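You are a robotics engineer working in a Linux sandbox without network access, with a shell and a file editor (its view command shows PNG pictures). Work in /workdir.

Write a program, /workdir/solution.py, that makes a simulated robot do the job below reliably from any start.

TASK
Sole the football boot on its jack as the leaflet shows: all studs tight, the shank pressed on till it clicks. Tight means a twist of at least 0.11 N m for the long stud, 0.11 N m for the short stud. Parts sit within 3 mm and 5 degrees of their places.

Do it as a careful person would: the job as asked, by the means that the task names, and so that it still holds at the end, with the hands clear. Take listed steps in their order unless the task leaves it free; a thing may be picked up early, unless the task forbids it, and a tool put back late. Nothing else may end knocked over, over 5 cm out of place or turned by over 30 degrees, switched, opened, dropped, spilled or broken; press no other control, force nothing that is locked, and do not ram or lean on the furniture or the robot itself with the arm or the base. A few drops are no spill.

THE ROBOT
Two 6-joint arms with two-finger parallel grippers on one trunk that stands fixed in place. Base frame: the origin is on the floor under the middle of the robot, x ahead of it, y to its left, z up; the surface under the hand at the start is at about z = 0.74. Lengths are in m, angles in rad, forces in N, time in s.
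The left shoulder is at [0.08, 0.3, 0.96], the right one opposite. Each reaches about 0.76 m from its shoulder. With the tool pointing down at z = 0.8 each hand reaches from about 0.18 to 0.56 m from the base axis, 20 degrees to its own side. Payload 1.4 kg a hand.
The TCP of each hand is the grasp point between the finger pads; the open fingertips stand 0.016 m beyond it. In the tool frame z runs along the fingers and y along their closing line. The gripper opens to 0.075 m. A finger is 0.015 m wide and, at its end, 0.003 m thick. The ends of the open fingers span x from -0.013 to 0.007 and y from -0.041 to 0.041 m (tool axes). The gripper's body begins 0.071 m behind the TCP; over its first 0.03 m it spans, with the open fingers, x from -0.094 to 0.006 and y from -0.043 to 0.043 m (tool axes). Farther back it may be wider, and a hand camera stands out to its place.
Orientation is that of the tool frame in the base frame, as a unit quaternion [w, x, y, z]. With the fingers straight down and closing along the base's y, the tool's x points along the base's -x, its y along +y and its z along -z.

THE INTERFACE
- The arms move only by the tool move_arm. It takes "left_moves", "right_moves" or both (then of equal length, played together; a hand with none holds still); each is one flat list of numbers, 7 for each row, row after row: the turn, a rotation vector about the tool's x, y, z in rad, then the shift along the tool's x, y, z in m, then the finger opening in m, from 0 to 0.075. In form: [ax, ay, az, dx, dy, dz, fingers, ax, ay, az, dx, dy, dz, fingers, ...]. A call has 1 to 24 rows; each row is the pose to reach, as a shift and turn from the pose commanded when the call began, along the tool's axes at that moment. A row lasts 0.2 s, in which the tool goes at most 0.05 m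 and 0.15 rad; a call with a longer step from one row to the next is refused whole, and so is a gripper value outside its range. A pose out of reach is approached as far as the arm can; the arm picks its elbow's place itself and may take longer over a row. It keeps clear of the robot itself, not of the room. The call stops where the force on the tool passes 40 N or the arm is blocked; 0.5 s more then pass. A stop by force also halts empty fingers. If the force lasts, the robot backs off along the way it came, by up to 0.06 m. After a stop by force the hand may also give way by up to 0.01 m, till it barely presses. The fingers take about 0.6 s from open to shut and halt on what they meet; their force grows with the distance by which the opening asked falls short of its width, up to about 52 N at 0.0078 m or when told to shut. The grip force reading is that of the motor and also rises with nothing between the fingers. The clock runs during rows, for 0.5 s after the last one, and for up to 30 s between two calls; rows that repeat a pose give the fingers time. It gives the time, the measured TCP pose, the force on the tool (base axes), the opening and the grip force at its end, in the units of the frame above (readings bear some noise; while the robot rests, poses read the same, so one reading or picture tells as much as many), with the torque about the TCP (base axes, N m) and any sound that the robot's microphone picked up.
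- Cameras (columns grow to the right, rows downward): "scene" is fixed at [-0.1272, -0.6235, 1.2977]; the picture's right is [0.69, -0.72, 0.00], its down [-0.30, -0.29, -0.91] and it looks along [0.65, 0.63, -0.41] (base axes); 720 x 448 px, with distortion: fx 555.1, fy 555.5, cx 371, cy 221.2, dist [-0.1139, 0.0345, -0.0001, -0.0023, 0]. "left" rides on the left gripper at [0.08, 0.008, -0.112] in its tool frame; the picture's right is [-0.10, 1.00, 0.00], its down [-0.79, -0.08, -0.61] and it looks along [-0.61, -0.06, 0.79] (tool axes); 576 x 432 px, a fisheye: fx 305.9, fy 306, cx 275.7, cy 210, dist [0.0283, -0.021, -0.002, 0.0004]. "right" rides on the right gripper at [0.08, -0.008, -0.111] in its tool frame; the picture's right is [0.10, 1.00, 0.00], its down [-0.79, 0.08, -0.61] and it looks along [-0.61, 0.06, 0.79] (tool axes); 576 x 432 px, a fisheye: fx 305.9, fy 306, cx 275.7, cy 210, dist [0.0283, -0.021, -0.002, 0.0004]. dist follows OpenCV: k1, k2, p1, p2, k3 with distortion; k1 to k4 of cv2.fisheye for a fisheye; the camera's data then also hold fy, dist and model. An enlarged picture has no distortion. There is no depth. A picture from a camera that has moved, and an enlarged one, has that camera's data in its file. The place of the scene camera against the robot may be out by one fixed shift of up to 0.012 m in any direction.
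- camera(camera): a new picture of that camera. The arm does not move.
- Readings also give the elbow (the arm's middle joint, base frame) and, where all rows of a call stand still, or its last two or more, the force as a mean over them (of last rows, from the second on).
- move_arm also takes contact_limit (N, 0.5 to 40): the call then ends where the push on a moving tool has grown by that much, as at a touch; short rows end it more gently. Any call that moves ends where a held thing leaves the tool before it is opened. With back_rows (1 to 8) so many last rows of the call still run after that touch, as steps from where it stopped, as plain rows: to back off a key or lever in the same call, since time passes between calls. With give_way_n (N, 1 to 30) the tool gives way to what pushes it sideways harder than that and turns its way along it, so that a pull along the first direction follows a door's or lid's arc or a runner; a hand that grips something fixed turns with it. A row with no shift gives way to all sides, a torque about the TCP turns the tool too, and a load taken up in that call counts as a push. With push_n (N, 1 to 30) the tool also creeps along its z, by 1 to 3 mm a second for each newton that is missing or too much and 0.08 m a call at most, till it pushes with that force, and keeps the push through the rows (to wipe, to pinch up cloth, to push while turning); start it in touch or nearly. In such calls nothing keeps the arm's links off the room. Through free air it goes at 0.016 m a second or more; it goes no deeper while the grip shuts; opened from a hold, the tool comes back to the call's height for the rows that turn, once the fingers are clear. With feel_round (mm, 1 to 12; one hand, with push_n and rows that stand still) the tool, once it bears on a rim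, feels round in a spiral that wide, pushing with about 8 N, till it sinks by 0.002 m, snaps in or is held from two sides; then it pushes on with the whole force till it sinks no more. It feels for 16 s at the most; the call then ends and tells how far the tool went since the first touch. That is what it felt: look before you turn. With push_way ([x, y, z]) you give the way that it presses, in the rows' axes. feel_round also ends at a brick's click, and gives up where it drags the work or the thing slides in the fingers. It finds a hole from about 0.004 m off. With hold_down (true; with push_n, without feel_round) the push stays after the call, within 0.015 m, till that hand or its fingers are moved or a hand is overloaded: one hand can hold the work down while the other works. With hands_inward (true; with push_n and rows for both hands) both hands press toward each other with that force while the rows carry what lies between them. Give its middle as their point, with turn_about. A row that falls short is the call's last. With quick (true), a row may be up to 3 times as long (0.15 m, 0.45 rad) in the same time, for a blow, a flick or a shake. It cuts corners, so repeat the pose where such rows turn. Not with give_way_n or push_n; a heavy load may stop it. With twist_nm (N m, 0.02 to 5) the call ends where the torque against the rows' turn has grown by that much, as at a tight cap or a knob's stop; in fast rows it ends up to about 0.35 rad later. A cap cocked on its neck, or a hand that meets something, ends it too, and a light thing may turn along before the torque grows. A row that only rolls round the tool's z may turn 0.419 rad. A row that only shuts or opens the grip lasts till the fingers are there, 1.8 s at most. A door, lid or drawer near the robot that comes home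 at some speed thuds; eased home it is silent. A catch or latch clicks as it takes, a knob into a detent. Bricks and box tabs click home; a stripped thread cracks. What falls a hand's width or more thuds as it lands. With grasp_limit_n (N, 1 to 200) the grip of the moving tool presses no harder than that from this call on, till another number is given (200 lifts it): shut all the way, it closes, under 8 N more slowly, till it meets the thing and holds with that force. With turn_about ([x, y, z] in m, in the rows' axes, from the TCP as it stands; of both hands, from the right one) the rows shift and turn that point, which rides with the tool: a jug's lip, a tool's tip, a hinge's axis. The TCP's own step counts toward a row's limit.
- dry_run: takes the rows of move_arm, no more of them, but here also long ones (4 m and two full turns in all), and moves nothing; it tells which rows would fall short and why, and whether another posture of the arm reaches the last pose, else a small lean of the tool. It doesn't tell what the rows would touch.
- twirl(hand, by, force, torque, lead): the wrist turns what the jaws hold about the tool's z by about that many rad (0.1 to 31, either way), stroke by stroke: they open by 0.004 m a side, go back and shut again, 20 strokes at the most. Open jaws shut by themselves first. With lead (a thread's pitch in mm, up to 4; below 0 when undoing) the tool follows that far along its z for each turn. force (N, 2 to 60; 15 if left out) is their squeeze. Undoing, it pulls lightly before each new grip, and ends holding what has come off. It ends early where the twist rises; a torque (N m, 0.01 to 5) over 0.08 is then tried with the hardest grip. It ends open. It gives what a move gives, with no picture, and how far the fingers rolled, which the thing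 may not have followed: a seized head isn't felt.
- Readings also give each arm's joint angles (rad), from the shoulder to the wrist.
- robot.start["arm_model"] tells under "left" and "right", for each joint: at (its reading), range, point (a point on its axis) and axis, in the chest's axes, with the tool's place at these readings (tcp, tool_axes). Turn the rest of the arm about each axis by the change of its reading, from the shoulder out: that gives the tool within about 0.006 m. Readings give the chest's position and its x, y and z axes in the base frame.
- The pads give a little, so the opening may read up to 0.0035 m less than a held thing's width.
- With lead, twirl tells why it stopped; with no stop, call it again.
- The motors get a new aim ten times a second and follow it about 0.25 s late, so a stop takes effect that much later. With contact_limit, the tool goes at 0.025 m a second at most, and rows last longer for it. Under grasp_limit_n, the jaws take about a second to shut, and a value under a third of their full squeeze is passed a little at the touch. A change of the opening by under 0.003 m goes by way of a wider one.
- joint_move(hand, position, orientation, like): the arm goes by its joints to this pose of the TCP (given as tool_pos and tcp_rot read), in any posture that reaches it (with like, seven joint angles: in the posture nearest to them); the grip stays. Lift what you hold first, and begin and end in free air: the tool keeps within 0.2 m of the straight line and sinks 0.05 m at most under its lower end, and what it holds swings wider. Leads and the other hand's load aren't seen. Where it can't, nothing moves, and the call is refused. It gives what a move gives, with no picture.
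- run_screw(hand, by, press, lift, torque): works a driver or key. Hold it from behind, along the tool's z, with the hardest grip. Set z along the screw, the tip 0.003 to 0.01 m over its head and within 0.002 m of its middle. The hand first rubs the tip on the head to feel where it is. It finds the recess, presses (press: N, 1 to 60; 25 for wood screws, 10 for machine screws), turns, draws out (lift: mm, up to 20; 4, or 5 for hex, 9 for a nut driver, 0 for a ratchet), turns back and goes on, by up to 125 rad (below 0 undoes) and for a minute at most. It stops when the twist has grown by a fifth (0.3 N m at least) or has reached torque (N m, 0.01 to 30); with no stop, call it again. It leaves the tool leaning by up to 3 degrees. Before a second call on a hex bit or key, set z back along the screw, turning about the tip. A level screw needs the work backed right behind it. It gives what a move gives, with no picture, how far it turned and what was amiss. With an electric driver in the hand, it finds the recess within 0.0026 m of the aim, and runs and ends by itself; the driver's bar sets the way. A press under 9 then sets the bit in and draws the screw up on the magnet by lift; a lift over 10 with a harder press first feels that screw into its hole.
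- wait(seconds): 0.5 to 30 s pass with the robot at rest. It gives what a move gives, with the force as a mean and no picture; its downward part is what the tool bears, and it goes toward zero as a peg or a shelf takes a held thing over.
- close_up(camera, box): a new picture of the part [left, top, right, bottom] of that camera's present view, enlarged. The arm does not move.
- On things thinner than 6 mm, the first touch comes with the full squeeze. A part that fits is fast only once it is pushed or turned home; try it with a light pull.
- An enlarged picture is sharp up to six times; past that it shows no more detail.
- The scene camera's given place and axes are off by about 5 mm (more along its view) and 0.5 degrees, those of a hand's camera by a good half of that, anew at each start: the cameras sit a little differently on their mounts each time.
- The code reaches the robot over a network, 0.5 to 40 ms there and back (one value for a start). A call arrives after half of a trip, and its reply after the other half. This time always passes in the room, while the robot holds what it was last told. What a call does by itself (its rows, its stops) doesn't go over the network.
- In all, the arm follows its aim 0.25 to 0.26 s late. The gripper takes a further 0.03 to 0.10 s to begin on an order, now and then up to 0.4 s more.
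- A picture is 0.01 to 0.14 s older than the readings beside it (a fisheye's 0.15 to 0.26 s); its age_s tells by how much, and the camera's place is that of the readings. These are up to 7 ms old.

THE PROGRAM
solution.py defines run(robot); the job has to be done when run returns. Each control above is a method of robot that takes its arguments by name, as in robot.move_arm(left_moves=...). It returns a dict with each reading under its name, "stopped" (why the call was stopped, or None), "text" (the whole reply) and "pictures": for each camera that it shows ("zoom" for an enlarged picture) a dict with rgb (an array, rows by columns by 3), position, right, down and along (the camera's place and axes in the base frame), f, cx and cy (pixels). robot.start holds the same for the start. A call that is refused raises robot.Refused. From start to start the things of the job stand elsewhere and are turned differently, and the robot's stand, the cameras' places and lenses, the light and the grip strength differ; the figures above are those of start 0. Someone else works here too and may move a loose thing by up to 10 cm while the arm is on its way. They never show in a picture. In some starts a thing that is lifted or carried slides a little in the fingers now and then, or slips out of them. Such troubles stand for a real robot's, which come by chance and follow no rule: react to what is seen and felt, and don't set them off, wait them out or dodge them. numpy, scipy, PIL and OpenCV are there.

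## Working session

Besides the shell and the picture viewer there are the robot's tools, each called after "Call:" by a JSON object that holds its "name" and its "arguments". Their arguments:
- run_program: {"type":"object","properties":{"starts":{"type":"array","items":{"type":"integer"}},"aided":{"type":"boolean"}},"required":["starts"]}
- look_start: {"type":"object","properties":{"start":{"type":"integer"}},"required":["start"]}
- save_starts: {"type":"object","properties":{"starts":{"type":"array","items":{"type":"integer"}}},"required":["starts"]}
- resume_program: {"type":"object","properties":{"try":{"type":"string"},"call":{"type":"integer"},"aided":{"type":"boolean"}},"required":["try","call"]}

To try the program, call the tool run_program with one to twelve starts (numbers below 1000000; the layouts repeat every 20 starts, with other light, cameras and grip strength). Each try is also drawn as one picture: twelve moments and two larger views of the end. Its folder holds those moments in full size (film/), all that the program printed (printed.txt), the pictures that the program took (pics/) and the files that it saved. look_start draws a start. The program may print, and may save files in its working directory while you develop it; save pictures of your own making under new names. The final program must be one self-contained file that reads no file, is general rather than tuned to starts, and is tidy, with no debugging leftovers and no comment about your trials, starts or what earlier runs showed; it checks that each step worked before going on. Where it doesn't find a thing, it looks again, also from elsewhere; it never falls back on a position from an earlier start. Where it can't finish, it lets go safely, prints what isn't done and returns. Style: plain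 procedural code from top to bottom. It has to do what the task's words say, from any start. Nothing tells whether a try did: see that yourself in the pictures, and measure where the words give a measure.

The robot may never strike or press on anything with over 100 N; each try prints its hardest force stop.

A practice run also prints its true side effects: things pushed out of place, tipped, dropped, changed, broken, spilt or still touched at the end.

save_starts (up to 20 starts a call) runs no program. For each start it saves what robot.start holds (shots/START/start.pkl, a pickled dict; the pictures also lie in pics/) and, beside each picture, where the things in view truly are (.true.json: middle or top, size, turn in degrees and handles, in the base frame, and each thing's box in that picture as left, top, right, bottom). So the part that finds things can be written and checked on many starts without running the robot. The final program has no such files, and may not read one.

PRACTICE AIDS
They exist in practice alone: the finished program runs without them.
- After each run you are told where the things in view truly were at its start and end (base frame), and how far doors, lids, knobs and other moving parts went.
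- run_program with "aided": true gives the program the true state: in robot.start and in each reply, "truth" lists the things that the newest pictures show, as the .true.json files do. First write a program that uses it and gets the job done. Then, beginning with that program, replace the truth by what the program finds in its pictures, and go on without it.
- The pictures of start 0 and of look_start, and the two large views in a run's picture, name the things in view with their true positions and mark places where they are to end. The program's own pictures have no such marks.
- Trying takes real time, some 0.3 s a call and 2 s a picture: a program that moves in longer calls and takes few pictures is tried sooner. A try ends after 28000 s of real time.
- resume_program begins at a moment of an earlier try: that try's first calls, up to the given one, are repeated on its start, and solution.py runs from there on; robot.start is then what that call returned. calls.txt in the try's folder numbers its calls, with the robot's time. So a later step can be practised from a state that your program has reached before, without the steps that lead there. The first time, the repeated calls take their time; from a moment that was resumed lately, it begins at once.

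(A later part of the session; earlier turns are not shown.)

```bash
cd /workdir; cat src/a_core.py src/b_cam.py
```

```text
import re
from itertools import product

import numpy as np
import cv2
from scipy import ndimage as ndi
from scipy.interpolate import CubicSpline
from scipy.spatial.transform import Rotation

HANDS = ("left", "right")
OTHER = {"left": "right", "right": "left"}
SIDE = {"left": 1, "right": -1}
JOINTS = [0, 1, 3, 4, 5, 6]          # the third entry of the readings is no joint
OPEN = 0.075
S = {}                               # robot, newest readings, commands, calibration


class Failed(Exception):
    """A step that could not be done."""


class Slipped(Failed):
    """A carried thing has left the fingers."""


class Snagged(Failed):
    """The open fingers were held up on their way round a stud."""


# ---------------------------------------------------------------- poses

def rot(v):
    return cv2.Rodrigues(np.asarray(v, float))[0]


def rotvec(R):
    return Rotation.from_matrix(R).as_rotvec()


def frame(R=np.eye(3), t=(0, 0, 0)):
    T = np.eye(4)
    T[:3, :3], T[:3, 3] = R, t
    return T


def shift(x=0.0, y=0.0, z=0.0):
    return frame(t=(x, y, z))


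def spin(degrees):
    return frame(rot([0, 0, np.radians(degrees)]))


def inv(T):
    return frame(T[:3, :3].T, -T[:3, :3].T @ T[:3, 3])


def apply(T, X):
    return np.asarray(X, float) @ T[:3, :3].T + T[:3, 3]


def unit(v):
    return v / np.maximum(np.linalg.norm(v, axis=-1, keepdims=True), 1e-12)


def heading(T):
    return np.degrees(np.arctan2(T[1, 0], T[0, 0]))


def gap(A, B):
    """Shift and turn that lead from pose A to pose B, in the outer axes."""
    return np.r_[B[:3, 3] - A[:3, 3], rotvec(B[:3, :3] @ A[:3, :3].T)]


def nudge(T, d):
    return frame(rot(d[3:]) @ T[:3, :3], T[:3, 3] + d[:3])


def upright(W, X):
    """Frame at the point X of a thing, with the thing's up and the base's heading."""
    return W @ shift(*X) @ spin(-heading(W))


def leaning(yaw, lean):
    """Tool axes with the fingers down, leaning forward (degrees) towards the heading yaw."""
    return spin(yaw) @ frame(rot([0, -np.radians(lean), 0]) @ np.diag([-1.0, 1.0, -1.0]))


def tool_at(point, yaw, lean):
    return shift(*point) @ leaning(yaw, lean)


CORNER = np.array([0.006, 0, 0.0157])     # the lowest point of the leaning fingers, in the tool's axes
CAMERA = np.array([0.08, 0, -0.1115])


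def corner_at(point, yaw, lean):
    return tool_at(point, yaw, lean) @ shift(*-CORNER)


def viewing(point, yaw, elevation, distance):
    """Tool pose whose camera sees the point from this side and height, clear of the fingers."""
    away = spin(yaw)[:3, :3] @ rot([0, np.radians(elevation), 0]) @ [-distance, 0, 0]
    return tool_at(np.asarray(point) + away, yaw, 70 - elevation) @ shift(*-CAMERA)


# ---------------------------------------------------------------- arm model

def forward(hand, q):
    """Tool pose and Jacobian at these six joint angles."""
    m = S["arm"][hand]
    R, t, axes, points = np.eye(3), np.zeros(3), [], []
    for angle, i in zip(q, JOINTS):
        a, p = np.array(m["axis"][i]), np.array(m["point"][i])
        axes.append(R @ a)
        points.append(R @ p + t)
        turn = rot(a * (angle - m["at"][i]))
        t, R = t + R @ (p - turn @ p), R @ turn
    tcp = R @ m["tcp"] + t
    C = S["chest"][:3, :3]
    J = np.c_[np.cross(axes, tcp - np.array(points)) @ C.T, np.array(axes) @ C.T].T
    return S["chest"] @ frame(R @ np.array(m["tool_axes"]).T, tcp), J


def solve(hand, T, q=None):
    """Joint angles for a pose, and the least room left to a joint's end (below 0: out of reach)."""
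    m = S["arm"][hand]
    low, high = np.array(m["range"])[JOINTS].T
    low[2] = 0.35                    # keeps the elbow bent
    if q is None:
        q = np.array(m["at"])[JOINTS]
        x, y, _ = apply(inv(S["chest"]), T[:3, 3]) - m["point"][0]
        q[0] = np.arctan2(y, x) * m["axis"][0][2]
    weight = np.array([1, 1, 1, 0.3, 0.3, 0.3])
    for _ in range(30):
        here, J = forward(hand, q)
        e, J = gap(here, T) * weight, J * weight[:, None]
        if np.linalg.norm(e) < 1e-4:
            return q, np.minimum(q - low, high - q).min()
        step = J.T @ np.linalg.solve(J @ J.T + 1e-4 * np.eye(6), e)
        q = np.clip(q + step * min(1, 0.4 / np.abs(step).max()), low, high)
    return q, -np.linalg.norm(e)


def room(hand, T):
    return solve(hand, T)[1]


def bearing(hand, point):
    """Heading in degrees from the hand's shoulder to a point."""
    x, y, _ = point - apply(S["chest"], S["arm"][hand]["point"][0])
    return np.degrees(np.arctan2(y, x))


# ---------------------------------------------------------------- readings and moves

def tool(hand):
    w, x, y, z = S["read"][hand + "_tcp_rot"]
    return frame(Rotation.from_quat([x, y, z, w]).as_matrix(), S["read"][hand + "_tool_pos"])


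def joints(hand):
    return np.array(S["read"][hand + "_joint angles"])[JOINTS]


def width(hand):
    return S["read"][hand + "_gripper_width"]


def begin(robot):
    start = robot.start
    S.update(robot=robot, read=start, arm=start["arm_model"], lens=start["pictures"], eye={}, boot={})
    S.update(empty=list(range(6)), sounds=[])
    S["chest"] = frame(np.array(start["chest axes"]).T, start["chest position"])
    S["aim"] = {hand: tool(hand) for hand in HANDS}
    S["opening"] = {hand: min(width(hand), OPEN) for hand in HANDS}


def play(hand, poses, opening=None, **options):
    """Sends a row for each pose, with one finger opening or one for each. False if the robot ended the move early."""
    openings = np.broadcast_to(S["opening"][hand] if opening is None else opening, len(poses))
    for first in range(0, len(poses), 24):
        base, rows = inv(S["aim"][hand]), []
        for T, opening in zip(poses[first:first + 24], openings[first:]):
            D = base @ T
            rows += [*rotvec(D[:3, :3]), *D[:3, 3], opening]
        S["read"] = S["robot"].move_arm(**{hand + "_moves": [float(v) for v in rows]}, **options)
        S["sounds"] += re.findall("snap|pop", str(S["read"].get("heard")))
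        carrying = opening == 0 == S["opening"][hand]
        S["aim"][hand], S["opening"][hand] = T, opening
        trace(hand, options)  # DEV
        short = re.search(r"\(row (\d+):.*?short by ([\d.]+) m and ([\d.]+) rad", S["read"]["text"])
        if "commanded pose is now the measured one" in S["read"]["text"]:
            S["aim"][hand] = tool(hand)
        elif short:                  # the call has ended at that row, as near to it as the arm reaches
            T = poses[first + int(short[1]) - 1]
            d = gap(T, tool(hand))
            S["aim"][hand] = nudge(T, np.r_[unit(d[:3]) * float(short[2]), unit(d[3:]) * float(short[3])])
        if carrying and width(hand) < 0.004:
            raise Slipped(f"a part has slipped out of the {hand} hand")
        if short or S["read"]["stopped"]:
            return False
    return True


def line(A, B, step=0.035, turn=0.13):
    """Poses from A (left out) to B on a straight way."""
    d = gap(A, B)
    n = int(max(1, np.ceil(np.linalg.norm(d[:3]) / step), np.ceil(np.linalg.norm(d[3:]) / turn)))
    return [nudge(A, d * k / n) for k in range(1, n + 1)]


def go(hand, T, opening=None, step=0.035, rest=1, **options):
    return play(hand, line(S["aim"][hand], T, step) + [T] * rest, opening, **options)


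def lift(hand, height, step=0.01, rest=0):
    return go(hand, shift(z=height) @ S["aim"][hand], step=step, rest=rest)


def touch_down(hand, depth):
    """Goes slowly down until the tool is held up, by this much at most, and eases off."""
    lags = []
    for step in range(int(np.ceil(depth / 0.009))):
        if not lift(hand, -0.009, 0.003):
            return
        lags.append(gap(S["aim"][hand], tool(hand))[2])
        if step > 0 and lags[-1] - lags[-2] > 0.005:
            lift(hand, lags[-1] - min(lags[-3:]), 0.004)
            return


def held_fast(hand):
    """Whether what the hand grips withstands a light pull. If not, the hand ends raised."""
    before, aim = tool(hand), S["aim"][hand]
    lift(hand, 0.035, rest=2)
    print("  pull", np.round(gap(before, tool(hand)) * 1000, 1))  # DEV
    if gap(before, tool(hand))[2] > 0.007:
        return False
    go(hand, aim, step=0.01)
    return True


def fingers(hand, opening):
    play(hand, [S["aim"][hand]] * 2, opening)


def pause(seconds=0.5):
    S["read"] = S["robot"].wait(seconds=seconds)


SLACK = np.array([0.024, 0.024, 0.026, 0.026, 0.028, 0.028])     # rad: what takes up a joint's friction and play
RUN_UP = 0.016


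def run_up(hand, T):
    """The step back from above T after which every joint turns as it does on the way down."""
    J = forward(hand, solve(hand, T, joints(hand))[0])[1]
    up = np.linalg.solve(J, [0, 0, RUN_UP, 0, 0, 0])
    back = J @ (np.sign(up) * np.maximum(np.abs(up), SLACK) - up)
    back[2] = max(back[2], 0)
    return back


def come_down(hand, T, back):
    """Comes to the command T from above, by way of the step back, so that the joints' friction always acts alike."""
    way = [nudge(shift(z=RUN_UP * part) @ T, back * part ** 2) for part in (1, 0.8, 0.6, 0.4, 0.2, 0.07, 0, 0, 0, 0)]
    risen = S["aim"][hand].copy()
    risen[2, 3] = max(risen[2, 3], T[2, 3] + 0.7 * RUN_UP)
    first = line(S["aim"][hand], risen) if risen[2, 3] > S["aim"][hand][2, 3] else []
    return play(hand, first + line(risen, way[0]) + way[1:])


def corrected(hand, T):
    """The command that brings the reading to T, if the arm trails it as it does now."""
    return nudge(T, gap(tool(hand), S["aim"][hand]))


def steer(hand, target, within, above=0.0, tries=7):
    """Looks and corrects until the tool stands at target(), the pose that a new picture calls for.

    within is the miss that may remain, level and upright. The tool keeps this far above the pose
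    until it is in line. Returns its step back, or None if it fails.
    """
    back = None
    for attempt in range(tries + 1):
        T = target()
        if T is None:
            return None
        miss = gap(tool(hand), T)
        print("   miss", np.round(miss * 1000, 1))  # DEV
        error = max(np.linalg.norm(miss[:2]) / within[0], abs(miss[2]) / within[1], np.linalg.norm(miss[3:]) / 0.03)
        if back is None:
            back = run_up(hand, T)
        elif error < (1 if attempt < tries - 2 else 1.5):
            return back
        elif np.linalg.norm(miss[:2]) < 0.004:
            above = 0
        if attempt > 1 and np.linalg.norm(miss[:3]) < 0.004:
            T = nudge(tool(hand), 0.65 * miss)
        if attempt < tries and not come_down(hand, corrected(hand, shift(z=above) @ T), back):
            return None
        if np.linalg.norm(gap(tool(hand), S["aim"][hand])[:3]) > 0.03:       # something holds the hand up
            go(hand, tool(hand), step=0.01)
            return None
    return None


# ---------------------------------------------------------------- cameras

def project(lens, X):
    """Pixels of points given in the camera's axes."""
    X = np.asarray(X, float)
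    if lens.get("model") == "fisheye":
        r = np.maximum(np.linalg.norm(X[..., :2], axis=-1, keepdims=True), 1e-12)
        a, k = np.arctan2(r, X[..., 2:]), lens["dist"]
        x = X[..., :2] / r * a * np.polyval([k[3], k[2], k[1], k[0], 1], a * a)
    else:
        x = X[..., :2] / np.maximum(X[..., 2:], 1e-6)
    return x * [lens["f"], lens.get("fy", lens["f"])] + [lens["cx"], lens["cy"]] - 0.5


def rays(lens, uv):
    """Unit rays in the camera's axes through these pixels."""
    x = (np.asarray(uv, float) + 0.5 - [lens["cx"], lens["cy"]]) / [lens["f"], lens.get("fy", lens["f"])]
    if lens.get("model") != "fisheye":
        return unit(np.concatenate([x, np.ones_like(x[..., :1])], -1))
    r, k = np.linalg.norm(x, axis=-1, keepdims=True), lens["dist"]
    a = r
    for _ in range(8):
        a = r / np.polyval([k[3], k[2], k[1], k[0], 1], a * a)
    return np.concatenate([unit(x) * np.sin(a), np.cos(a)], -1)


def stated_pose(picture):
    U, _, V = np.linalg.svd(np.array([picture["right"], picture["down"], picture["along"]]).T)
    return frame(U @ V, picture["position"])


LIGHT, YELLOW, WARM, RED = range(4)


def colour_layers(rgb):
    """The layers that edges are sought in."""
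    r, g, b = cv2.split(rgb.astype(np.float32))
    layers = [0.3 * r + 0.59 * g + 0.11 * b, np.maximum(np.minimum(r, g) - b, 0), 150 * (r - b) / (r + 12), r - np.maximum(g, b)]
    return [cv2.GaussianBlur(layer, (0, 0), 0.7) for layer in layers]


def develop(picture, hand):
    """Adds the poses of the tool and its camera, the finger opening and the colour layers."""
    picture = dict(picture, tool=tool(hand), T=tool(hand) @ S["eye"][hand], width=width(hand), layers=colour_layers(picture["rgb"]))
    keep(dict(picture, camera=hand))  # DEV
    return picture


def look(hand):
    return develop(S["robot"].camera(camera=hand)["pictures"][hand], hand)


def zoom(hand, point, radius):
    """Enlarged picture of the hand's camera round a point."""
    lens = S["lens"][hand]
    X = apply(inv(tool(hand) @ S["eye"][hand]), point)
    half = np.clip(lens["f"] * radius / np.linalg.norm(X), 40, 150)
    u, v = np.clip(project(lens, X), half, np.array(lens["rgb"].shape[1::-1]) - half)
    box = [int(round(a)) for a in (u - half, v - half, u + half, v + half)]
    return develop(S["robot"].close_up(camera=hand, box=box)["pictures"]["zoom"], hand)


def pixels(picture, X):
    return project(picture, apply(inv(picture["T"]), X))


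def sample(layer, uv):
    return ndi.map_coordinates(layer, [uv[..., 1], uv[..., 0]], order=1, mode="nearest")


def on_level(picture, uv, z):
    """Points at height z that are seen at these pixels."""
    d, eye = rays(picture, uv) @ picture["T"][:3, :3].T, picture["T"][:3, 3]
    return eye + d * ((z - eye[2]) / np.minimum(d[..., 2:], -1e-3))


# ---------------------------------------------------------------- fitting outlines to pictures
# An outline is an array with one row for each edge point: place (3), tangent (3), outward
# direction (3), colour layer, and the sign of that layer's outward change (0: either).

def outline(X, tangent, outward, layer, sign):
    n = len(X)
    return np.c_[X, unit(np.broadcast_to(tangent, (n, 3))), np.broadcast_to(outward, (n, 3)),
                 np.full(n, layer), np.full(n, sign)]


def segment(a, b, n, outward, layer, sign):
    a, b = np.array(a, float), np.array(b, float)
    return outline(np.linspace(a, b, n), b - a, np.array(outward, float), layer, sign)


def arc(centre, radius, towards, span, layer, sign, n=9):
    """The part of a level circle that lies within span degrees of a direction."""
    a = np.arctan2(towards[1], towards[0]) + np.radians(np.linspace(-span, span, n))
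    u = np.c_[np.cos(a), np.sin(a), 0 * a]
    return outline(centre + radius * u, np.cross([0, 0, 1], u), u, layer, sign)


def silhouette(centre, profile, eye, layer, sign, n=24):
    """Outline of an upright, convex turned body; the profile lists (radius, height)."""
    profile = np.asarray(profile)
    view = unit(centre + np.array([0, 0, profile[:, 1].mean()]) - eye)
    across = unit(np.cross(view, [0, 0, 1]))
    a = (np.arange(n)[:, None] + 0.5) * 2 * np.pi / n
    out = np.cos(a) * across + np.sin(a) * np.cross(view, across)
    k = (np.linalg.norm(out[:, :2], axis=1)[:, None] * profile[:, 0] + out[:, 2:] * profile[:, 1]).argmax(1)
    X = centre + np.c_[unit(out[:, :2]) * profile[k, :1], profile[k, 1]]
    return outline(X, np.cross(view, out), out, layer, sign)


def moved(T, O):
    return np.c_[apply(T, O[:, :3]), O[:, 3:6] @ T[:3, :3].T, O[:, 6:9] @ T[:3, :3].T, O[:, 9:]]


def drawn(picture, O):
    """Pixels and outward pixel normals of an outline given in the base frame."""
    at = pixels(picture, O[:, :3])
    t = unit(pixels(picture, O[:, :3] + 1e-4 * O[:, 3:6]) - at)
    n = np.c_[t[:, 1], -t[:, 0]]
    side = (n * (pixels(picture, O[:, :3] + 1e-4 * O[:, 6:9]) - at)).sum(1)
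    return at, n * np.where(side < 0, -1, 1)[:, None]


def find_edges(picture, O, reach, hidden=None):
    """For each point: whether it is in view, whether an edge lies within reach pixels, that edge, its normal."""
    at, n = drawn(picture, O)
    offsets = np.arange(-reach - 1, reach + 1.01, 0.5)
    uv = at[:, None] + n[:, None] * offsets[:, None]
    rows, columns = picture["rgb"].shape[:2]
    in_view = ((uv > 1) & (uv < [columns - 2, rows - 2])).all((1, 2))
    in_view &= apply(inv(picture["T"]), O[:, :3])[:, 2] > 0.01
    if hidden is not None:
        in_view &= sample(hidden, at) == 0
    profile = np.zeros(uv.shape[:2])
    for layer in set(O[:, 9]):
        profile[O[:, 9] == layer] = sample(picture["layers"][int(layer)], uv[O[:, 9] == layer])
    slope = profile[:, 2:] - profile[:, :-2]
    slope = np.where(O[:, 10:] == 0, np.abs(slope), slope * O[:, 10:])
    peak = (slope[:, 1:-1] >= slope[:, 2:]) & (slope[:, 1:-1] > slope[:, :-2])
    score = peak * slope[:, 1:-1] * np.exp(-0.5 * (offsets[2:-2] / reach) ** 2)
    i, j = np.arange(len(O)), score.argmax(1)
    a, b, c = slope[i, j], slope[i, j + 1], slope[i, j + 2]
    d = offsets[j + 2] + 0.25 * np.clip((a - c) / np.minimum(a - 2 * b + c, -1e-6), -2, 2)
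    return in_view, in_view & (score.max(1) > 2), at + n * d[:, None], n


def adjust(found, W, start, slack, tolerance):
    """Least-squares pose from (picture, points, pixels, normals); tolerance is in fisheye pixels."""
    prior = np.diag(1 / np.array(slack) ** 2)
    for _ in range(4):
        rows, misses = [], []
        for picture, X, edge, n in found:
            scale = np.sqrt(picture["f"] / 300)
            at = pixels(picture, apply(W, X))
            g = np.stack([((pixels(picture, apply(W, X + e)) - at) * n).sum(1) * 1e5 for e in np.eye(3) * 1e-5], 1)
            rows.append(np.c_[g, np.cross(X, g)] / scale)
            misses.append(((edge - at) * n).sum(1) / scale)
        A, miss = np.vstack(rows), np.concatenate(misses)
        weighted = A.T / (1 + (miss / tolerance) ** 2)
        H = weighted @ A + prior
        W = W @ nudge(np.eye(4), np.linalg.solve(H, weighted @ miss - prior @ gap(np.eye(4), inv(start) @ W)))
    return W, miss, np.linalg.inv(H)


FREE = (0.02, 0.02, 0.02, 0.1, 0.1, 0.1)
LEVEL = (0.02, 0.02, 0.02, 0.05, 0.05, 0.1)
NEAR = (0.004, 0.004, 0.004, 0.015, 0.015, 0.015)


def fit(pictures, W, model, reaches=(6, 4, 3, 2, 2), slack=FREE, hide=None):
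    """Moves the pose W until the outline model(eye) lies on the pictures' edges.

    slack is how far W may be off, along and about its own axes. Returns the pose, the share of
    the visible points that found their edge, and the pose's covariance in its own axes.
    """
    start = W
    hidden = [hide(p) if hide else None for p in pictures]
    for reach in reaches:
        found, seen = [], 0
        for picture, mask in zip(pictures, hidden):
            O = model(apply(inv(W), picture["T"][:3, 3]))
            in_view, ok, edge, n = find_edges(picture, moved(W, O), np.ceil(reach * np.sqrt(picture["f"] / 300)), mask)
            found.append((picture, O[ok, :3], edge[ok], n[ok]))
            seen += in_view.sum()
        W, miss, spread = adjust(found, W, start, slack, 0.25 * reach)
    return W, (np.abs(miss) < 1).sum() / max(seen, 12), spread


def contrast(picture, O, steps, side, hide=None):
    """How well an outline lies on edges after each of these pixel steps; side is half an edge's breadth."""
    at, n = drawn(picture, O)
    seen = ((at > 0) & (at < picture["rgb"].shape[1::-1])).all(1)
    if hide:
        seen &= sample(hide(picture), at) == 0
    score = np.zeros(len(steps))
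    for layer in set(O[seen, 9]):
        k = seen & (O[:, 9] == layer)
        image, uv = picture["layers"][int(layer)], at[k] + steps[:, None]
        rise = sample(image, uv + side * n[k]) - sample(image, uv - side * n[k])
        score += np.tanh(np.where(O[k, 10] == 0, np.abs(rise), rise * O[k, 10]) / 25).sum(1)
    return score


def slide(picture, W, model, span, hide=None):
    """Shifts W across the line of sight, by up to span fisheye pixels, to where its outline has most contrast."""
    O = moved(W, model(apply(inv(W), picture["T"][:3, 3])))
    grid = np.linspace(-span, span, 25) * picture["f"] / 300
    steps = np.stack(np.meshgrid(grid, grid), -1).reshape(-1, 2)
    step = steps[contrast(picture, O, steps, max(1.5, grid[1] - grid[0]), hide).argmax()]
    middle = O[:, :3].mean(0)
    away = np.linalg.norm(middle - picture["T"][:3, 3])
    return shift(*apply(picture["T"], rays(picture, pixels(picture, middle) + step) * away) - middle) @ W


def seen_from(W, picture):
    """The picture with its camera's pose given in the frame W."""
    return dict(picture, T=inv(W) @ picture["T"], tool=inv(W) @ picture["tool"])


def fit_points(picture, W, X, uv, slack=FREE):
    """Moves the pose W until its points X are seen at the pixels uv."""
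    found = [(picture, X, uv, np.tile(n, (len(X), 1))) for n in np.eye(2)]
    return adjust(found, W, W, slack, 20)[0]


def match_pattern(points, pattern, within):
    """Pairs (pattern index, point index) of the best match of a flat pattern among points."""
    p, m = points[:, 0] + 1j * points[:, 1], pattern[:, 0] + 1j * pattern[:, 1]
    (i, j), (a, b) = np.nonzero(~np.eye(len(p), dtype=bool)), np.triu_indices(len(m), 1)
    factor = (p[j] - p[i])[:, None] / (m[b] - m[a])
    pair, side = np.nonzero(np.abs(np.abs(factor) - 1) < 0.15)
    if not len(pair):
        return np.zeros((2, 0), int)
    placed = p[i[pair], None] + factor[pair, side, None] * (m - m[a[side], None])
    distance = np.abs(placed[:, :, None] - p)
    best = distance[np.minimum(distance.min(2), within).sum(1).argmin()]
    near = np.nonzero(best.min(1) < within)[0]
    return np.array([near, best.argmin(1)[near]])


# ---------------------------------------------------------------- the fingers in their own camera

def finger_outline(opening):
    one = np.vstack([segment((0.006, 0.0027, 0.0135), (0.006, 0.00545, -0.002), 10, (0, 1, 0), LIGHT, 1),
                     segment((0.00535, 0.0014, 0.0155), (0.00535, 0.0026, 0.0155), 5, (1, 0, 0), LIGHT, 1),
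                     segment((0.004, 0.0003, 0.016), (-0.002, 0.0003, 0.016), 5, (0, -1, 0), LIGHT, 1),
                     segment((-0.005, -0.00055, 0.012), (-0.022, -0.00065, -0.01), 10, (0, -1, 0), LIGHT, 1)])
    one[:, 1] += opening / 2
    return np.vstack([one, one * [1, -1, 1, 1, -1, 1, 1, -1, 1, 1, 1]])


def see_fingers(picture):
    """Shift of the open fingers against their stated place in the camera, and how well they were seen."""
    O = finger_outline(picture["width"])
    steps = np.stack(np.meshgrid(np.arange(-20, 21), np.arange(-20, 21)), -1).reshape(-1, 1, 2)
    light = np.log(picture["layers"][LIGHT] + 10)
    away = apply(picture["tool"], [0, 0, 0.016]) - picture["T"][:3, 3]
    guesses = []
    for depth in np.linspace(-0.015, 0.015, 11):
        W = shift(*unit(away) * depth) @ picture["tool"]
        at, n = drawn(picture, moved(W, O))
        rise = sample(light, at + steps + 1.5 * n) - sample(light, at + steps - 1.5 * n)
        score = np.clip(rise, -0.25, 0.25).sum(1)
        across = picture["T"][:3, :2] @ steps[score.argmax(), 0] * np.linalg.norm(away) / picture["f"]
        guesses.append((score.max(), shift(*across) @ W))
    guess = max(guesses, key=lambda g: g[0])[1]
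    W, share, _ = fit([picture], guess, lambda eye: O, (4, 3, 2, 2), (0.01, 0.01, 0.01, 1e-5, 1e-5, 1e-5))
    return (inv(picture["tool"]) @ W)[:3, 3], share


def paint(mask, picture, X, margin):
    """Marks the convex hull of some points in a mask."""
    uv = cv2.convexHull(np.clip(pixels(picture, X), -4000, 4000).round().astype(np.int32))
    cv2.fillConvexPoly(mask, uv, 1)
    cv2.polylines(mask, [uv], True, 1, int(2 * margin * np.sqrt(picture["f"] / 300)))


FINGER = [[(0.006, 0, 0.016), (0.006, 0.003, 0.016), (-0.003, 0, 0.016), (0.006, 0.0065, -0.006),
           (0.006, -0.0005, -0.006), (-0.02, -0.0005, -0.006)],
          [(0.006, 0.0065, -0.006), (0.006, 0, -0.006), (-0.02, -0.0005, -0.006), (0.006, 0.016, -0.04),
           (0.006, 0, -0.04), (-0.046, 0, -0.04), (0.006, 0.021, -0.062), (-0.062, 0, -0.062)]]


def hand_mask(picture):
    """Pixels that the camera's own hand covers."""
    mask = np.zeros(picture["rgb"].shape[:2], np.uint8)
    for side, part in product((-1, 1), FINGER):
        X = (np.array(part) + [0, picture["width"] / 2, 0]) * [1, side, 1]
        paint(mask, picture, apply(picture["tool"], X), 3)
    body = [(x, y, z) for x, z in ((-0.09, -0.058), (0.0, -0.062), (0.012, -0.085), (0.0, -0.13))
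            for y in np.linspace(-0.055, 0.055, 5)]
    paint(mask, picture, apply(picture["tool"], body), 3)
    return mask


def track(picture, W, model, span=24, slack=FREE, hide=hand_mask, rough=None):
    """Pose of a thing that is expected near W, and the share of its outline that was found.

    rough is the part of the outline that shows from afar and is not mistaken for its neighbour; it is fitted first.
    """
    rough = rough or model
    slid, fits = slide(picture, W, rough, span, hide), []
    for start, reaches in ((slid, (9, 6, 4, 3, 2)), (slid, (24, 16, 10, 6, 4, 3, 2)), (W, (36, 24, 16, 10, 6, 4, 3, 2))):
        X, rough_share, _ = fit([picture], start, rough, reaches, slack, hide)
        X, share, _ = fit([picture], X, model, (3, 2, 2), slack, hide)
        fits.append((X, (share + rough_share) / 2))
        if fits[-1][1] > 0.88:
            break
    return max(fits, key=lambda f: f[1])


def plan_view(picture, level, centre, half, step):
    """The picture as seen from above on a level square: colours, which of them are known, and their places."""
    grid = np.arange(-half, half, step)
    X = np.dstack([*np.meshgrid(centre[0] + grid, centre[1] + grid), np.full((len(grid),) * 2, level)])
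    u, v = cv2.split(pixels(picture, X).astype(np.float32))
    clear = (hand_mask(picture) == 0) & (picture["rgb"].max(2) > 3)
    known = cv2.remap(clear.astype(np.uint8), u, v, cv2.INTER_NEAREST) > 0
    known &= apply(inv(picture["T"]), X)[..., 2] > 0.02
    return cv2.remap(picture["rgb"], u, v, cv2.INTER_LINEAR), known, X


def find_shape(picture, coloured, polygon, level, step, centre=None, half=0.4):
    """Level pose at which a flat shape best covers its colour, and a score of up to 1."""
    if centre is None:
        centre = apply(picture["T"], [0, 0, 0.15])
    rgb, known, X = plan_view(picture, level, centre, half, step)
    evidence = (np.where(coloured(rgb), 1, -1) * known).astype(np.float32)
    n = int(np.linalg.norm(polygon, axis=1).max() / step) + 5
    best = (-1, np.eye(4))
    for yaw in range(0, 360, 4):
        inside = np.zeros((2 * n + 1, 2 * n + 1), np.float32)
        cv2.fillPoly(inside, [np.round(16 * (apply(spin(yaw), polygon)[:, :2] / step + n)).astype(np.int32)], 1, shift=4)
        border = cv2.dilate(inside, cv2.getStructuringElement(cv2.MORPH_ELLIPSE, (9, 9))) - inside
        scores = cv2.filter2D(evidence, -1, inside / inside.sum() - border / border.sum(), borderType=cv2.BORDER_CONSTANT)
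        _, score, _, (column, row) = cv2.minMaxLoc(scores)
        if score / 2 > best[0]:
            best = (score / 2, shift(*X[row, column]) @ spin(yaw))
    return best[1], best[0]


def locate(picture, coloured, polygon, model, level, step, least=0.6):
    """Pose of a flat thing that lies anywhere near this height, or None."""
    best = (least, None)
    for z in (0, -0.014, 0.014):
        W, score = find_shape(picture, coloured, polygon, level + z, step)
        if score > 0.3:
            W, share, spread = fit([picture], W, model, (14, 10, 7, 5, 3, 2, 2), LEVEL, hand_mask)
            if VERB[0] or z == 0: print(" locate", model.__name__, ypr(W), round(score, 2), round(share, 2), np.sqrt(np.diag(spread)[:3].max()))  # DEV
            if share > best[0] and np.diag(spread)[:3].max() < 0.004 ** 2:
                best = (share, W)
        if best[0] > 0.93:
            break
    return best[1]


def calibrate(hand):
    """Finds where the hand's camera truly sits against the open fingers; they need a plain ground behind them."""
    best, start = (0, np.zeros(3)), S["aim"][hand]
    S["eye"][hand] = inv(tool(hand)) @ stated_pose(S["robot"].camera(camera=hand)["pictures"][hand])
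    for x, y in ((0, 0), (-0.05, 0.06), (-0.08, -0.05), (-0.1, 0.13), (0, 0.13)):
        if x or y:
            go(hand, shift(x, y * SIDE[hand], 0.03) @ start, OPEN, rest=3)
        offset, share = see_fingers(look(hand))
        print("fingers", hand, np.round(offset * 1000, 1), share)  # DEV
        best = max(best, (share, offset), key=lambda b: b[0])
        if share > 0.86:
            break
    if best[0] < 0.7:
        raise Failed(f"the {hand} camera does not see its fingers")
    S["eye"][hand] = shift(*-best[1]) @ S["eye"][hand]
```

```bash
cd /workdir; cat src/f_stud.py
```

```text
# ---------------------------------------------------------------- the studs
# A stud's frame lies amid its seat, z along its axis; the threaded spigot hangs below.

SPIGOT = 0.006


def find_spigot(picture):
    """The grey spigot before the yellow plate, in a picture whose camera is given in a socket's frame.

    Returns the level direction across the line of sight, its offset that way, its height, and how clear it is.
    """
    across = unit(np.cross(UP, picture["T"][:3, 3]))
    sides, heights = np.arange(-110, 111) * 1e-4, np.arange(-8, 17) * 2.5e-4
    uv = pixels(picture, sides[:, None] * across + heights[:, None, None] * UP)
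    r, b = (sample(picture["rgb"][..., c].astype(float), uv) for c in (0, 2))
    warmth = np.clip((r - b) / (r + 8), 0.1, 0.65)
    inside, flank = ndi.uniform_filter(warmth, (6, 41)), ndi.uniform_filter(warmth, (6, 13))
    score = np.minimum(flank[:, 7:-69], flank[:, 69:-7]) - inside[:, 38:-38]
    row, column = np.unravel_index(score.argmax(), score.shape)
    return across[:2], sides[column + 38], heights[row], score.max()


def spigot_place(pictures):
    """Level offset and height of the spigot's visible part against the socket's bore, or None."""
    across, sides, heights, scores = map(np.array, zip(*map(find_spigot, pictures)))
    print("  spigot", np.round(sides * 1000, 1), np.round(heights * 1000, 1), np.round(scores, 2))  # DEV
    if scores.min() < 0.07:
        return None
    return np.r_[np.linalg.lstsq(across, sides, rcond=None)[0], heights.mean()]
```

```bash
cd /workdir; cat src/j_stud.py
```

```text
# ---------------------------------------------------------------- steps 3 and 4: the studs

STUD_WIDTHS = (0.015, 0.0185)
WIDE, LOOSE, GENTLE, FIRM, HARD = 0.038, 0.032, 0.014, 0.0105, 0.006     # finger openings asked for
THREAD = 1950                # degrees from the socket's mouth to the seat
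HOP = 0.007                  # how high the open fingers swing back above the plate
SPARE = 3                    # the socket that both hands reach


def see_sole(hand):
    """Renews and returns the plate's pose on the boot, as this hand's readings have it."""
    aim = S["aim"][hand]
    for attempt in range(4):
        picture = look(hand)
        W, share = track(picture, S["boot"][hand], sole_outline, rough=plate_rim)
        if share < 0.75: print("  sole share", hand, share)  # DEV
        if share < 0.62:
            W = find_plate(picture, S["boot"][hand][2, 3])
        if W is not None:
            S["boot"][hand] = W
            if attempt:
                go(hand, aim, step=0.01, rest=3)
            return W
        lift(hand, 0.012 * attempt, rest=3)
    raise Failed(f"the {hand} camera does not find the boot")


def socket(hand, k):
    return upright(S["boot"][hand], SOCKETS[k])


def see_socket(hand, k):
    see_sole(hand)
    return socket(hand, k)


def facing_socket(hand, k):
    return bearing(hand, socket(hand, k)[:3, 3])


def stud_grip(yaw, lean=40):
    return corner_at((-0.0007, 0, 0.0028), yaw, lean)


def survey_holder(hand):
    """Finds the holder and renews the list of the studs on it."""
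    def find(picture):
        H = find_holder(picture, TABLE + HOLDER_THICK)
        studs = None if H is None else studs_on(picture, H)
        return None if studs is None else (H, studs)

    found = search(hand, find, S["holder"][:3, 3])
    if found is None:
        raise Failed("the stud holder is not found")
    S["holder"], S["stock"] = found
    print(" stock", S["stock"])  # DEV


def best_stud(hand, colour):
    """Place on the holder, heading and lean for the easiest grip on a stud of this colour, or None if none is in reach."""
    best = (0, None)
    for i, lean, turn in product(S["stock"], (40, 45), (0, -15, 15, -30, 30)):
        if S["stock"][i] == colour:
            X = apply(S["holder"], PLACES[i])
            yaw = bearing(hand, X) + turn
            score = min(ease_at(hand, shift(*X) @ stud_grip(yaw, lean)), 0.7) * (1 - abs(turn) / 300) * (1 if lean == 40 else 0.5)
            best = max(best, (score, (i, yaw, lean)), key=lambda b: b[0])
    return best[1]


def take_stud(hand, colour):
    """Picks a stud from the holder. Returns its pose in the tool's axes, or None if none is in this hand's reach."""
    for attempt in range(4):
        survey_holder(hand)
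        choice = best_stud(hand, colour)
        if choice is None:
            return None
        i, yaw, lean = choice
        grip = inv(S["holder"]) @ upright(S["holder"], PLACES[i]) @ stud_grip(yaw, lean)
        G = take(hand, S["holder"], lambda H: follow(hand, H, holder_outline), grip, WIDE, STUD_WIDTHS, (0.002, 0.0015))
        if G is not None:
            del S["stock"][i]
            return centred(G @ shift(*PLACES[i]))
    raise Failed(f"a {colour} stud cannot be gripped")


def centred(G):
    """A held stud's frame, midway between the fingers and headed like the hand."""
    ahead = unit(np.cross([0, 1.0, 0], G[:3, 2]))
    R = np.c_[ahead, np.cross(G[:3, 2], ahead), G[:3, 2]]
    return frame(R, G[:3, 3] * [1, 0, 1])


def close_look(hand, k):
    """Enlarged picture of a socket, with its camera's pose in the frame of the socket's bore."""
    picture = zoom(hand, socket(hand, k)[:3, 3] + 0.004 * UP, 0.04)
    W, share = track(picture, S["boot"][hand], sole_outline, 8, NEAR)
    if share > 0.6:
        S["boot"][hand] = W
    else:
        print("  close share", hand, share)  # DEV
        see_sole(hand)
    return seen_from(socket(hand, k) @ S["bore"], picture)


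def see_bore(hand, k):
    """Measures how the bore lies in the plate's hole, and returns the picture."""
    S["bore"] = np.eye(4)
    picture = close_look(hand, k)
    bore, share, _ = fit([picture], np.eye(4), bore_outline, (4, 3, 2, 1.5), (0.001, 0.001, 1e-5, 1e-5, 1e-5, 1e-5))
    print("  bore", hand, fmt(bore), round(share, 2))  # DEV
    if share > 0.6:
        S["bore"] = bore
    return seen_from(S["bore"], picture)


def in_mouth(place):
    return place is not None and np.linalg.norm(place[:2]) < 0.0013 and place[2] < 0.0018


def set_in(hand, k, G, yaw):
    """Presses the held stud's spigot into a socket while the other hand's camera watches from the side.

    Returns the stud's pose in the hand, and the socket's frame as the hand's commands have it.
    """
    watcher = OTHER[hand]
    travel(hand, socket(hand, k) @ shift(z=0.035) @ spin(yaw) @ inv(G))
    views = [viewing(socket(watcher, k)[:3, 3], 75 if watcher == "right" else -50, 18, d) for d in (0.28, 0.3, 0.32, 0.35)]
    travel(watcher, max(views, key=lambda T: min(room(watcher, T), 0.35)), OPEN)
    see_sole(watcher)
    for attempt in range(5):
        back = steer(hand, lambda: see_socket(hand, k) @ shift(z=SPIGOT + 0.006) @ spin(yaw) @ inv(G), (0.002, 0.002))
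        if back is None:
            continue
        tip = apply(see_bore(hand, k)["tool"] @ G, -SPIGOT * UP)
        come_down(hand, shift(*socket(hand, k)[:3, :3] @ -tip) @ S["aim"][hand], back)
        centre = S["aim"][hand] @ G @ spin(-yaw) @ shift(z=-SPIGOT)
        lift(hand, -0.012, 0.0025, rest=2)
        pictures = [close_look(hand, k), close_look(watcher, k)]
        X, place = pictures[0]["tool"] @ G, spigot_place(pictures)
        print("  stud", ypr(X), "place", None if place is None else np.round(place * 1000, 1), width(hand))  # DEV
        sunk = k == SPARE and X[2, 3] < 0.002 and (place is None or place[2] < 0)
        if not sunk and not in_mouth(place) and held_fast(hand):
            place = np.zeros(3)
        if place is not None and not sunk:
            X[:3, 3] = place + 0.0047 * UP
            G = centred(inv(pictures[0]["tool"]) @ X)
        if sunk or in_mouth(place):
            park(watcher)
            return G, centre
    raise Failed("a stud does not go into its socket")


def swing(A, B, start, stop, grip, step, height=0.0):
    """Tool poses that turn about a stud from one heading to another, while its frame drifts from A to B."""
    parts = np.linspace(0, 1, int(np.ceil(abs(stop - start) / step)) + 1)[1:]
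    return [nudge(A, gap(A, B) * f) @ shift(z=height * min(1, 3 * f, 5 * (1 - f))) @ spin(start + (stop - start) * f) @ grip
            for f in parts]


def swing_range(hand, k):
    """Highest and lowest heading at which the hand can turn a stud in this socket."""
    def easy(yaw):
        q, left_over = solve(hand, socket(hand, k) @ stud_grip(yaw))
        return left_over > 0.35 and q[2] > 0.82      # a straighter arm wedges the fingertips on the plate

    middle = facing_socket(hand, k)
    half = max((half for half in range(30, 56, 2) if easy(middle + half) and easy(middle - half)), default=28)
    return middle + half, middle - half


def start_stud(hand, k, G, low):
    """Sets the held stud in and gives it its first turn. Returns the socket's frame as the hand's commands have it."""
    yaw = facing_socket(hand, k) + 25
    for attempt in range(3):
        G, centre = set_in(hand, k, G, yaw)
        checkpoint(f"in{k}")  # DEV
        pressed = S["aim"][hand] @ G @ spin(-yaw)
        turn = swing(pressed, pressed, yaw, low, inv(G), 7)
        play(hand, turn + turn[-1:])
        see_sole(hand)
        picture = close_look(hand, k)
        print("  turned", fmt(picture["tool"] @ G))  # DEV
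        if np.linalg.norm((picture["tool"] @ G)[:2, 3]) < 0.0022 or in_mouth(spigot_place([picture])) or held_fast(hand):
            lift(hand, 0.006, 0.003)
            fingers(hand, WIDE)
            return centre
    raise Failed("a stud does not take its thread")


def straddle(hand, k, yaw):
    """Brings the open fingers down on either side of a started stud. Returns the socket's frame as the hand's commands have it."""
    fingers(hand, WIDE)
    for attempt in range(3):
        lift(hand, 0.03, 0.015, rest=2)
        if steer(hand, lambda: see_socket(hand, k) @ shift(z=0.003) @ stud_grip(yaw), (0.003, 0.003), above=0.012) is not None:
            return S["aim"][hand] @ inv(stud_grip(yaw))
    raise Failed("the fingers do not get round a stud")


def resistance(twists):
    """For each stroke, by how much its twist exceeded that of the running thread, or 0 if it ran freely."""
    excess = [twist - np.median(twists[:n + 1]) for n, twist in enumerate(twists)]
    return np.array([e if n >= 5 and e > 0.12 else 0 for n, e in enumerate(excess)])


def is_tight(twists):
    return np.count_nonzero(resistance(twists)) > 1 and resistance(twists).sum() > 0.45


def turn_stud(hand, k, centre, high, low, turns, twists):
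    """Turns a started stud from the high heading to the low, again and again, until the fingers slip on it.

    Adds the angle and the closing twist of each stroke to the two lists.
    """
    ends, places = {high: centre, low: centre}, {}

    def way(start, stop, step, height=0.0):
        return [ends[start] @ stud_grip(start)] + swing(ends[start], ends[stop], start, stop, stud_grip(0), step, height)

    def line_up(start, stop):
        """Swings the open fingers to one end, and corrects that end by a picture."""
        poses = way(start, stop, 18, HOP)
        if not play(hand, [S["aim"][hand]] + line(S["aim"][hand], poses[0]) + poses[1:] + poses[-1:] * 3, WIDE, quick=True):
            raise Snagged
        K = see_socket(hand, k)
        miss, drift = gap(tool(hand), K @ stud_grip(stop)), gap(places.setdefault(stop, K), K)
        print("   end", round(stop), np.round(miss * 1000, 1), "drift", round(np.linalg.norm(drift[:3]) * 1000, 1), "elbow", joints(hand)[2])  # DEV
        if np.linalg.norm(drift[:3]) > 0.008 or np.linalg.norm(miss[:3]) > 0.02 or np.linalg.norm(miss[3:]) > 0.15:
            raise Snagged
        ends[stop] = nudge(ends[stop], 0.8 * miss)
        return np.linalg.norm(miss[:3]) < 0.0035

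    line_up(low, high)
    line_up(high, low)
    lined_up, resisting = False, resistance(twists)[-1:].any()
    for stroke in range(int(2 * THREAD / (high - low))):
        if lined_up:
            way_back = [S["aim"][hand]] + way(low, high, 22, HOP)[1:] + [ends[high] @ stud_grip(high)]
        elif line_up(low, high):
            way_back = []
        else:
            line_up(high, low)
            continue
        turn, squeeze, short = way(high, low, 12), GENTLE if len(twists) < 3 else FIRM, resisting and len(twists) > 5
        if short:                    # fingers that slip round a tight stud for long climb off it
            turn, squeeze = turn[:1] + turn[:3], HARD if max(twists) < 0.35 else FIRM
        resisting = not play(hand, way_back + turn, [LOOSE] * len(way_back) + [squeeze] * len(turn), quick=True)
        resisting = resisting or not 0.0135 < width(hand) < STUD_WIDTHS[1]
        if not resisting:
            turns.append(24 if short else high - low)
            twists.append(S["read"][hand + "_ft_torque"][2])
            resisting = resistance(twists)[-1] > 0
        lined_up = not resisting and not short and len(twists) % 6 > 0
        if is_tight(twists):
            return


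def screw_home(hand, k, centre, high, low):
    boot, turns, twists = S["boot"][hand], [], []
    for attempt in range(5):
        try:
            turn_stud(hand, k, centre, high, low, turns, twists)
            break
        except Snagged:
            print(" SNAGGED")  # DEV
            S["boot"][hand], high, low = boot, high - 3, low + 3
            centre = straddle(hand, k, low)
    print(" twists", twists, "turned", round(sum(turns)), "range", round(high), round(low), S["read"][hand + "_finger_force"])  # DEV
    fingers(hand, LOOSE)
    lift(hand, 0.045, 0.015)
    if not is_tight(twists):
        raise Failed("a stud does not get tight")
    if sum(turns) < 0.8 * THREAD:
        raise Failed("a stud jams before it is home")


def relay_stud(colour):
    """The right hand stands a stud in the spare socket, and the left hand picks it up from there."""
    park("left")
    G = take_stud("right", colour)
    if G is None:
        raise Failed(f"no {colour} stud is in reach")
    set_in("right", SPARE, G, facing_socket("right", SPARE))
    lift("right", 0.004, 0.004)
    fingers("right", WIDE)
    park("right", rise=0.05)
    grip = stud_grip(facing_socket("left", SPARE))
    for attempt in range(3):
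        G = take("left", socket("left", SPARE), lambda K: see_socket("left", SPARE), grip, WIDE, STUD_WIDTHS, (0.002, 0.0015))
        if G is not None:
            G = centred(G @ S["bore"])
            raised = S["aim"]["left"] @ G
            play("left", swing(raised, raised, 0, 35, inv(G), 7))        # frees it if the thread has caught it
            return G
    raise Failed(f"a {colour} stud cannot be handed on")


def fit_stud(hand, k, colour):
    park(OTHER[hand])
    G = take_stud(hand, colour) if hand == "right" or best_stud(hand, colour) else None
    if G is None and hand == "left":
        G = relay_stud(colour)
    if G is None:
        raise Failed(f"no {colour} stud is in reach")
    high, low = swing_range(hand, k)
    centre = start_stud(hand, k, G, low)
    S["empty"].remove(k)
    screw_home(hand, k, centre, high, low)
    checkpoint(f"home{k}")  # DEV
```

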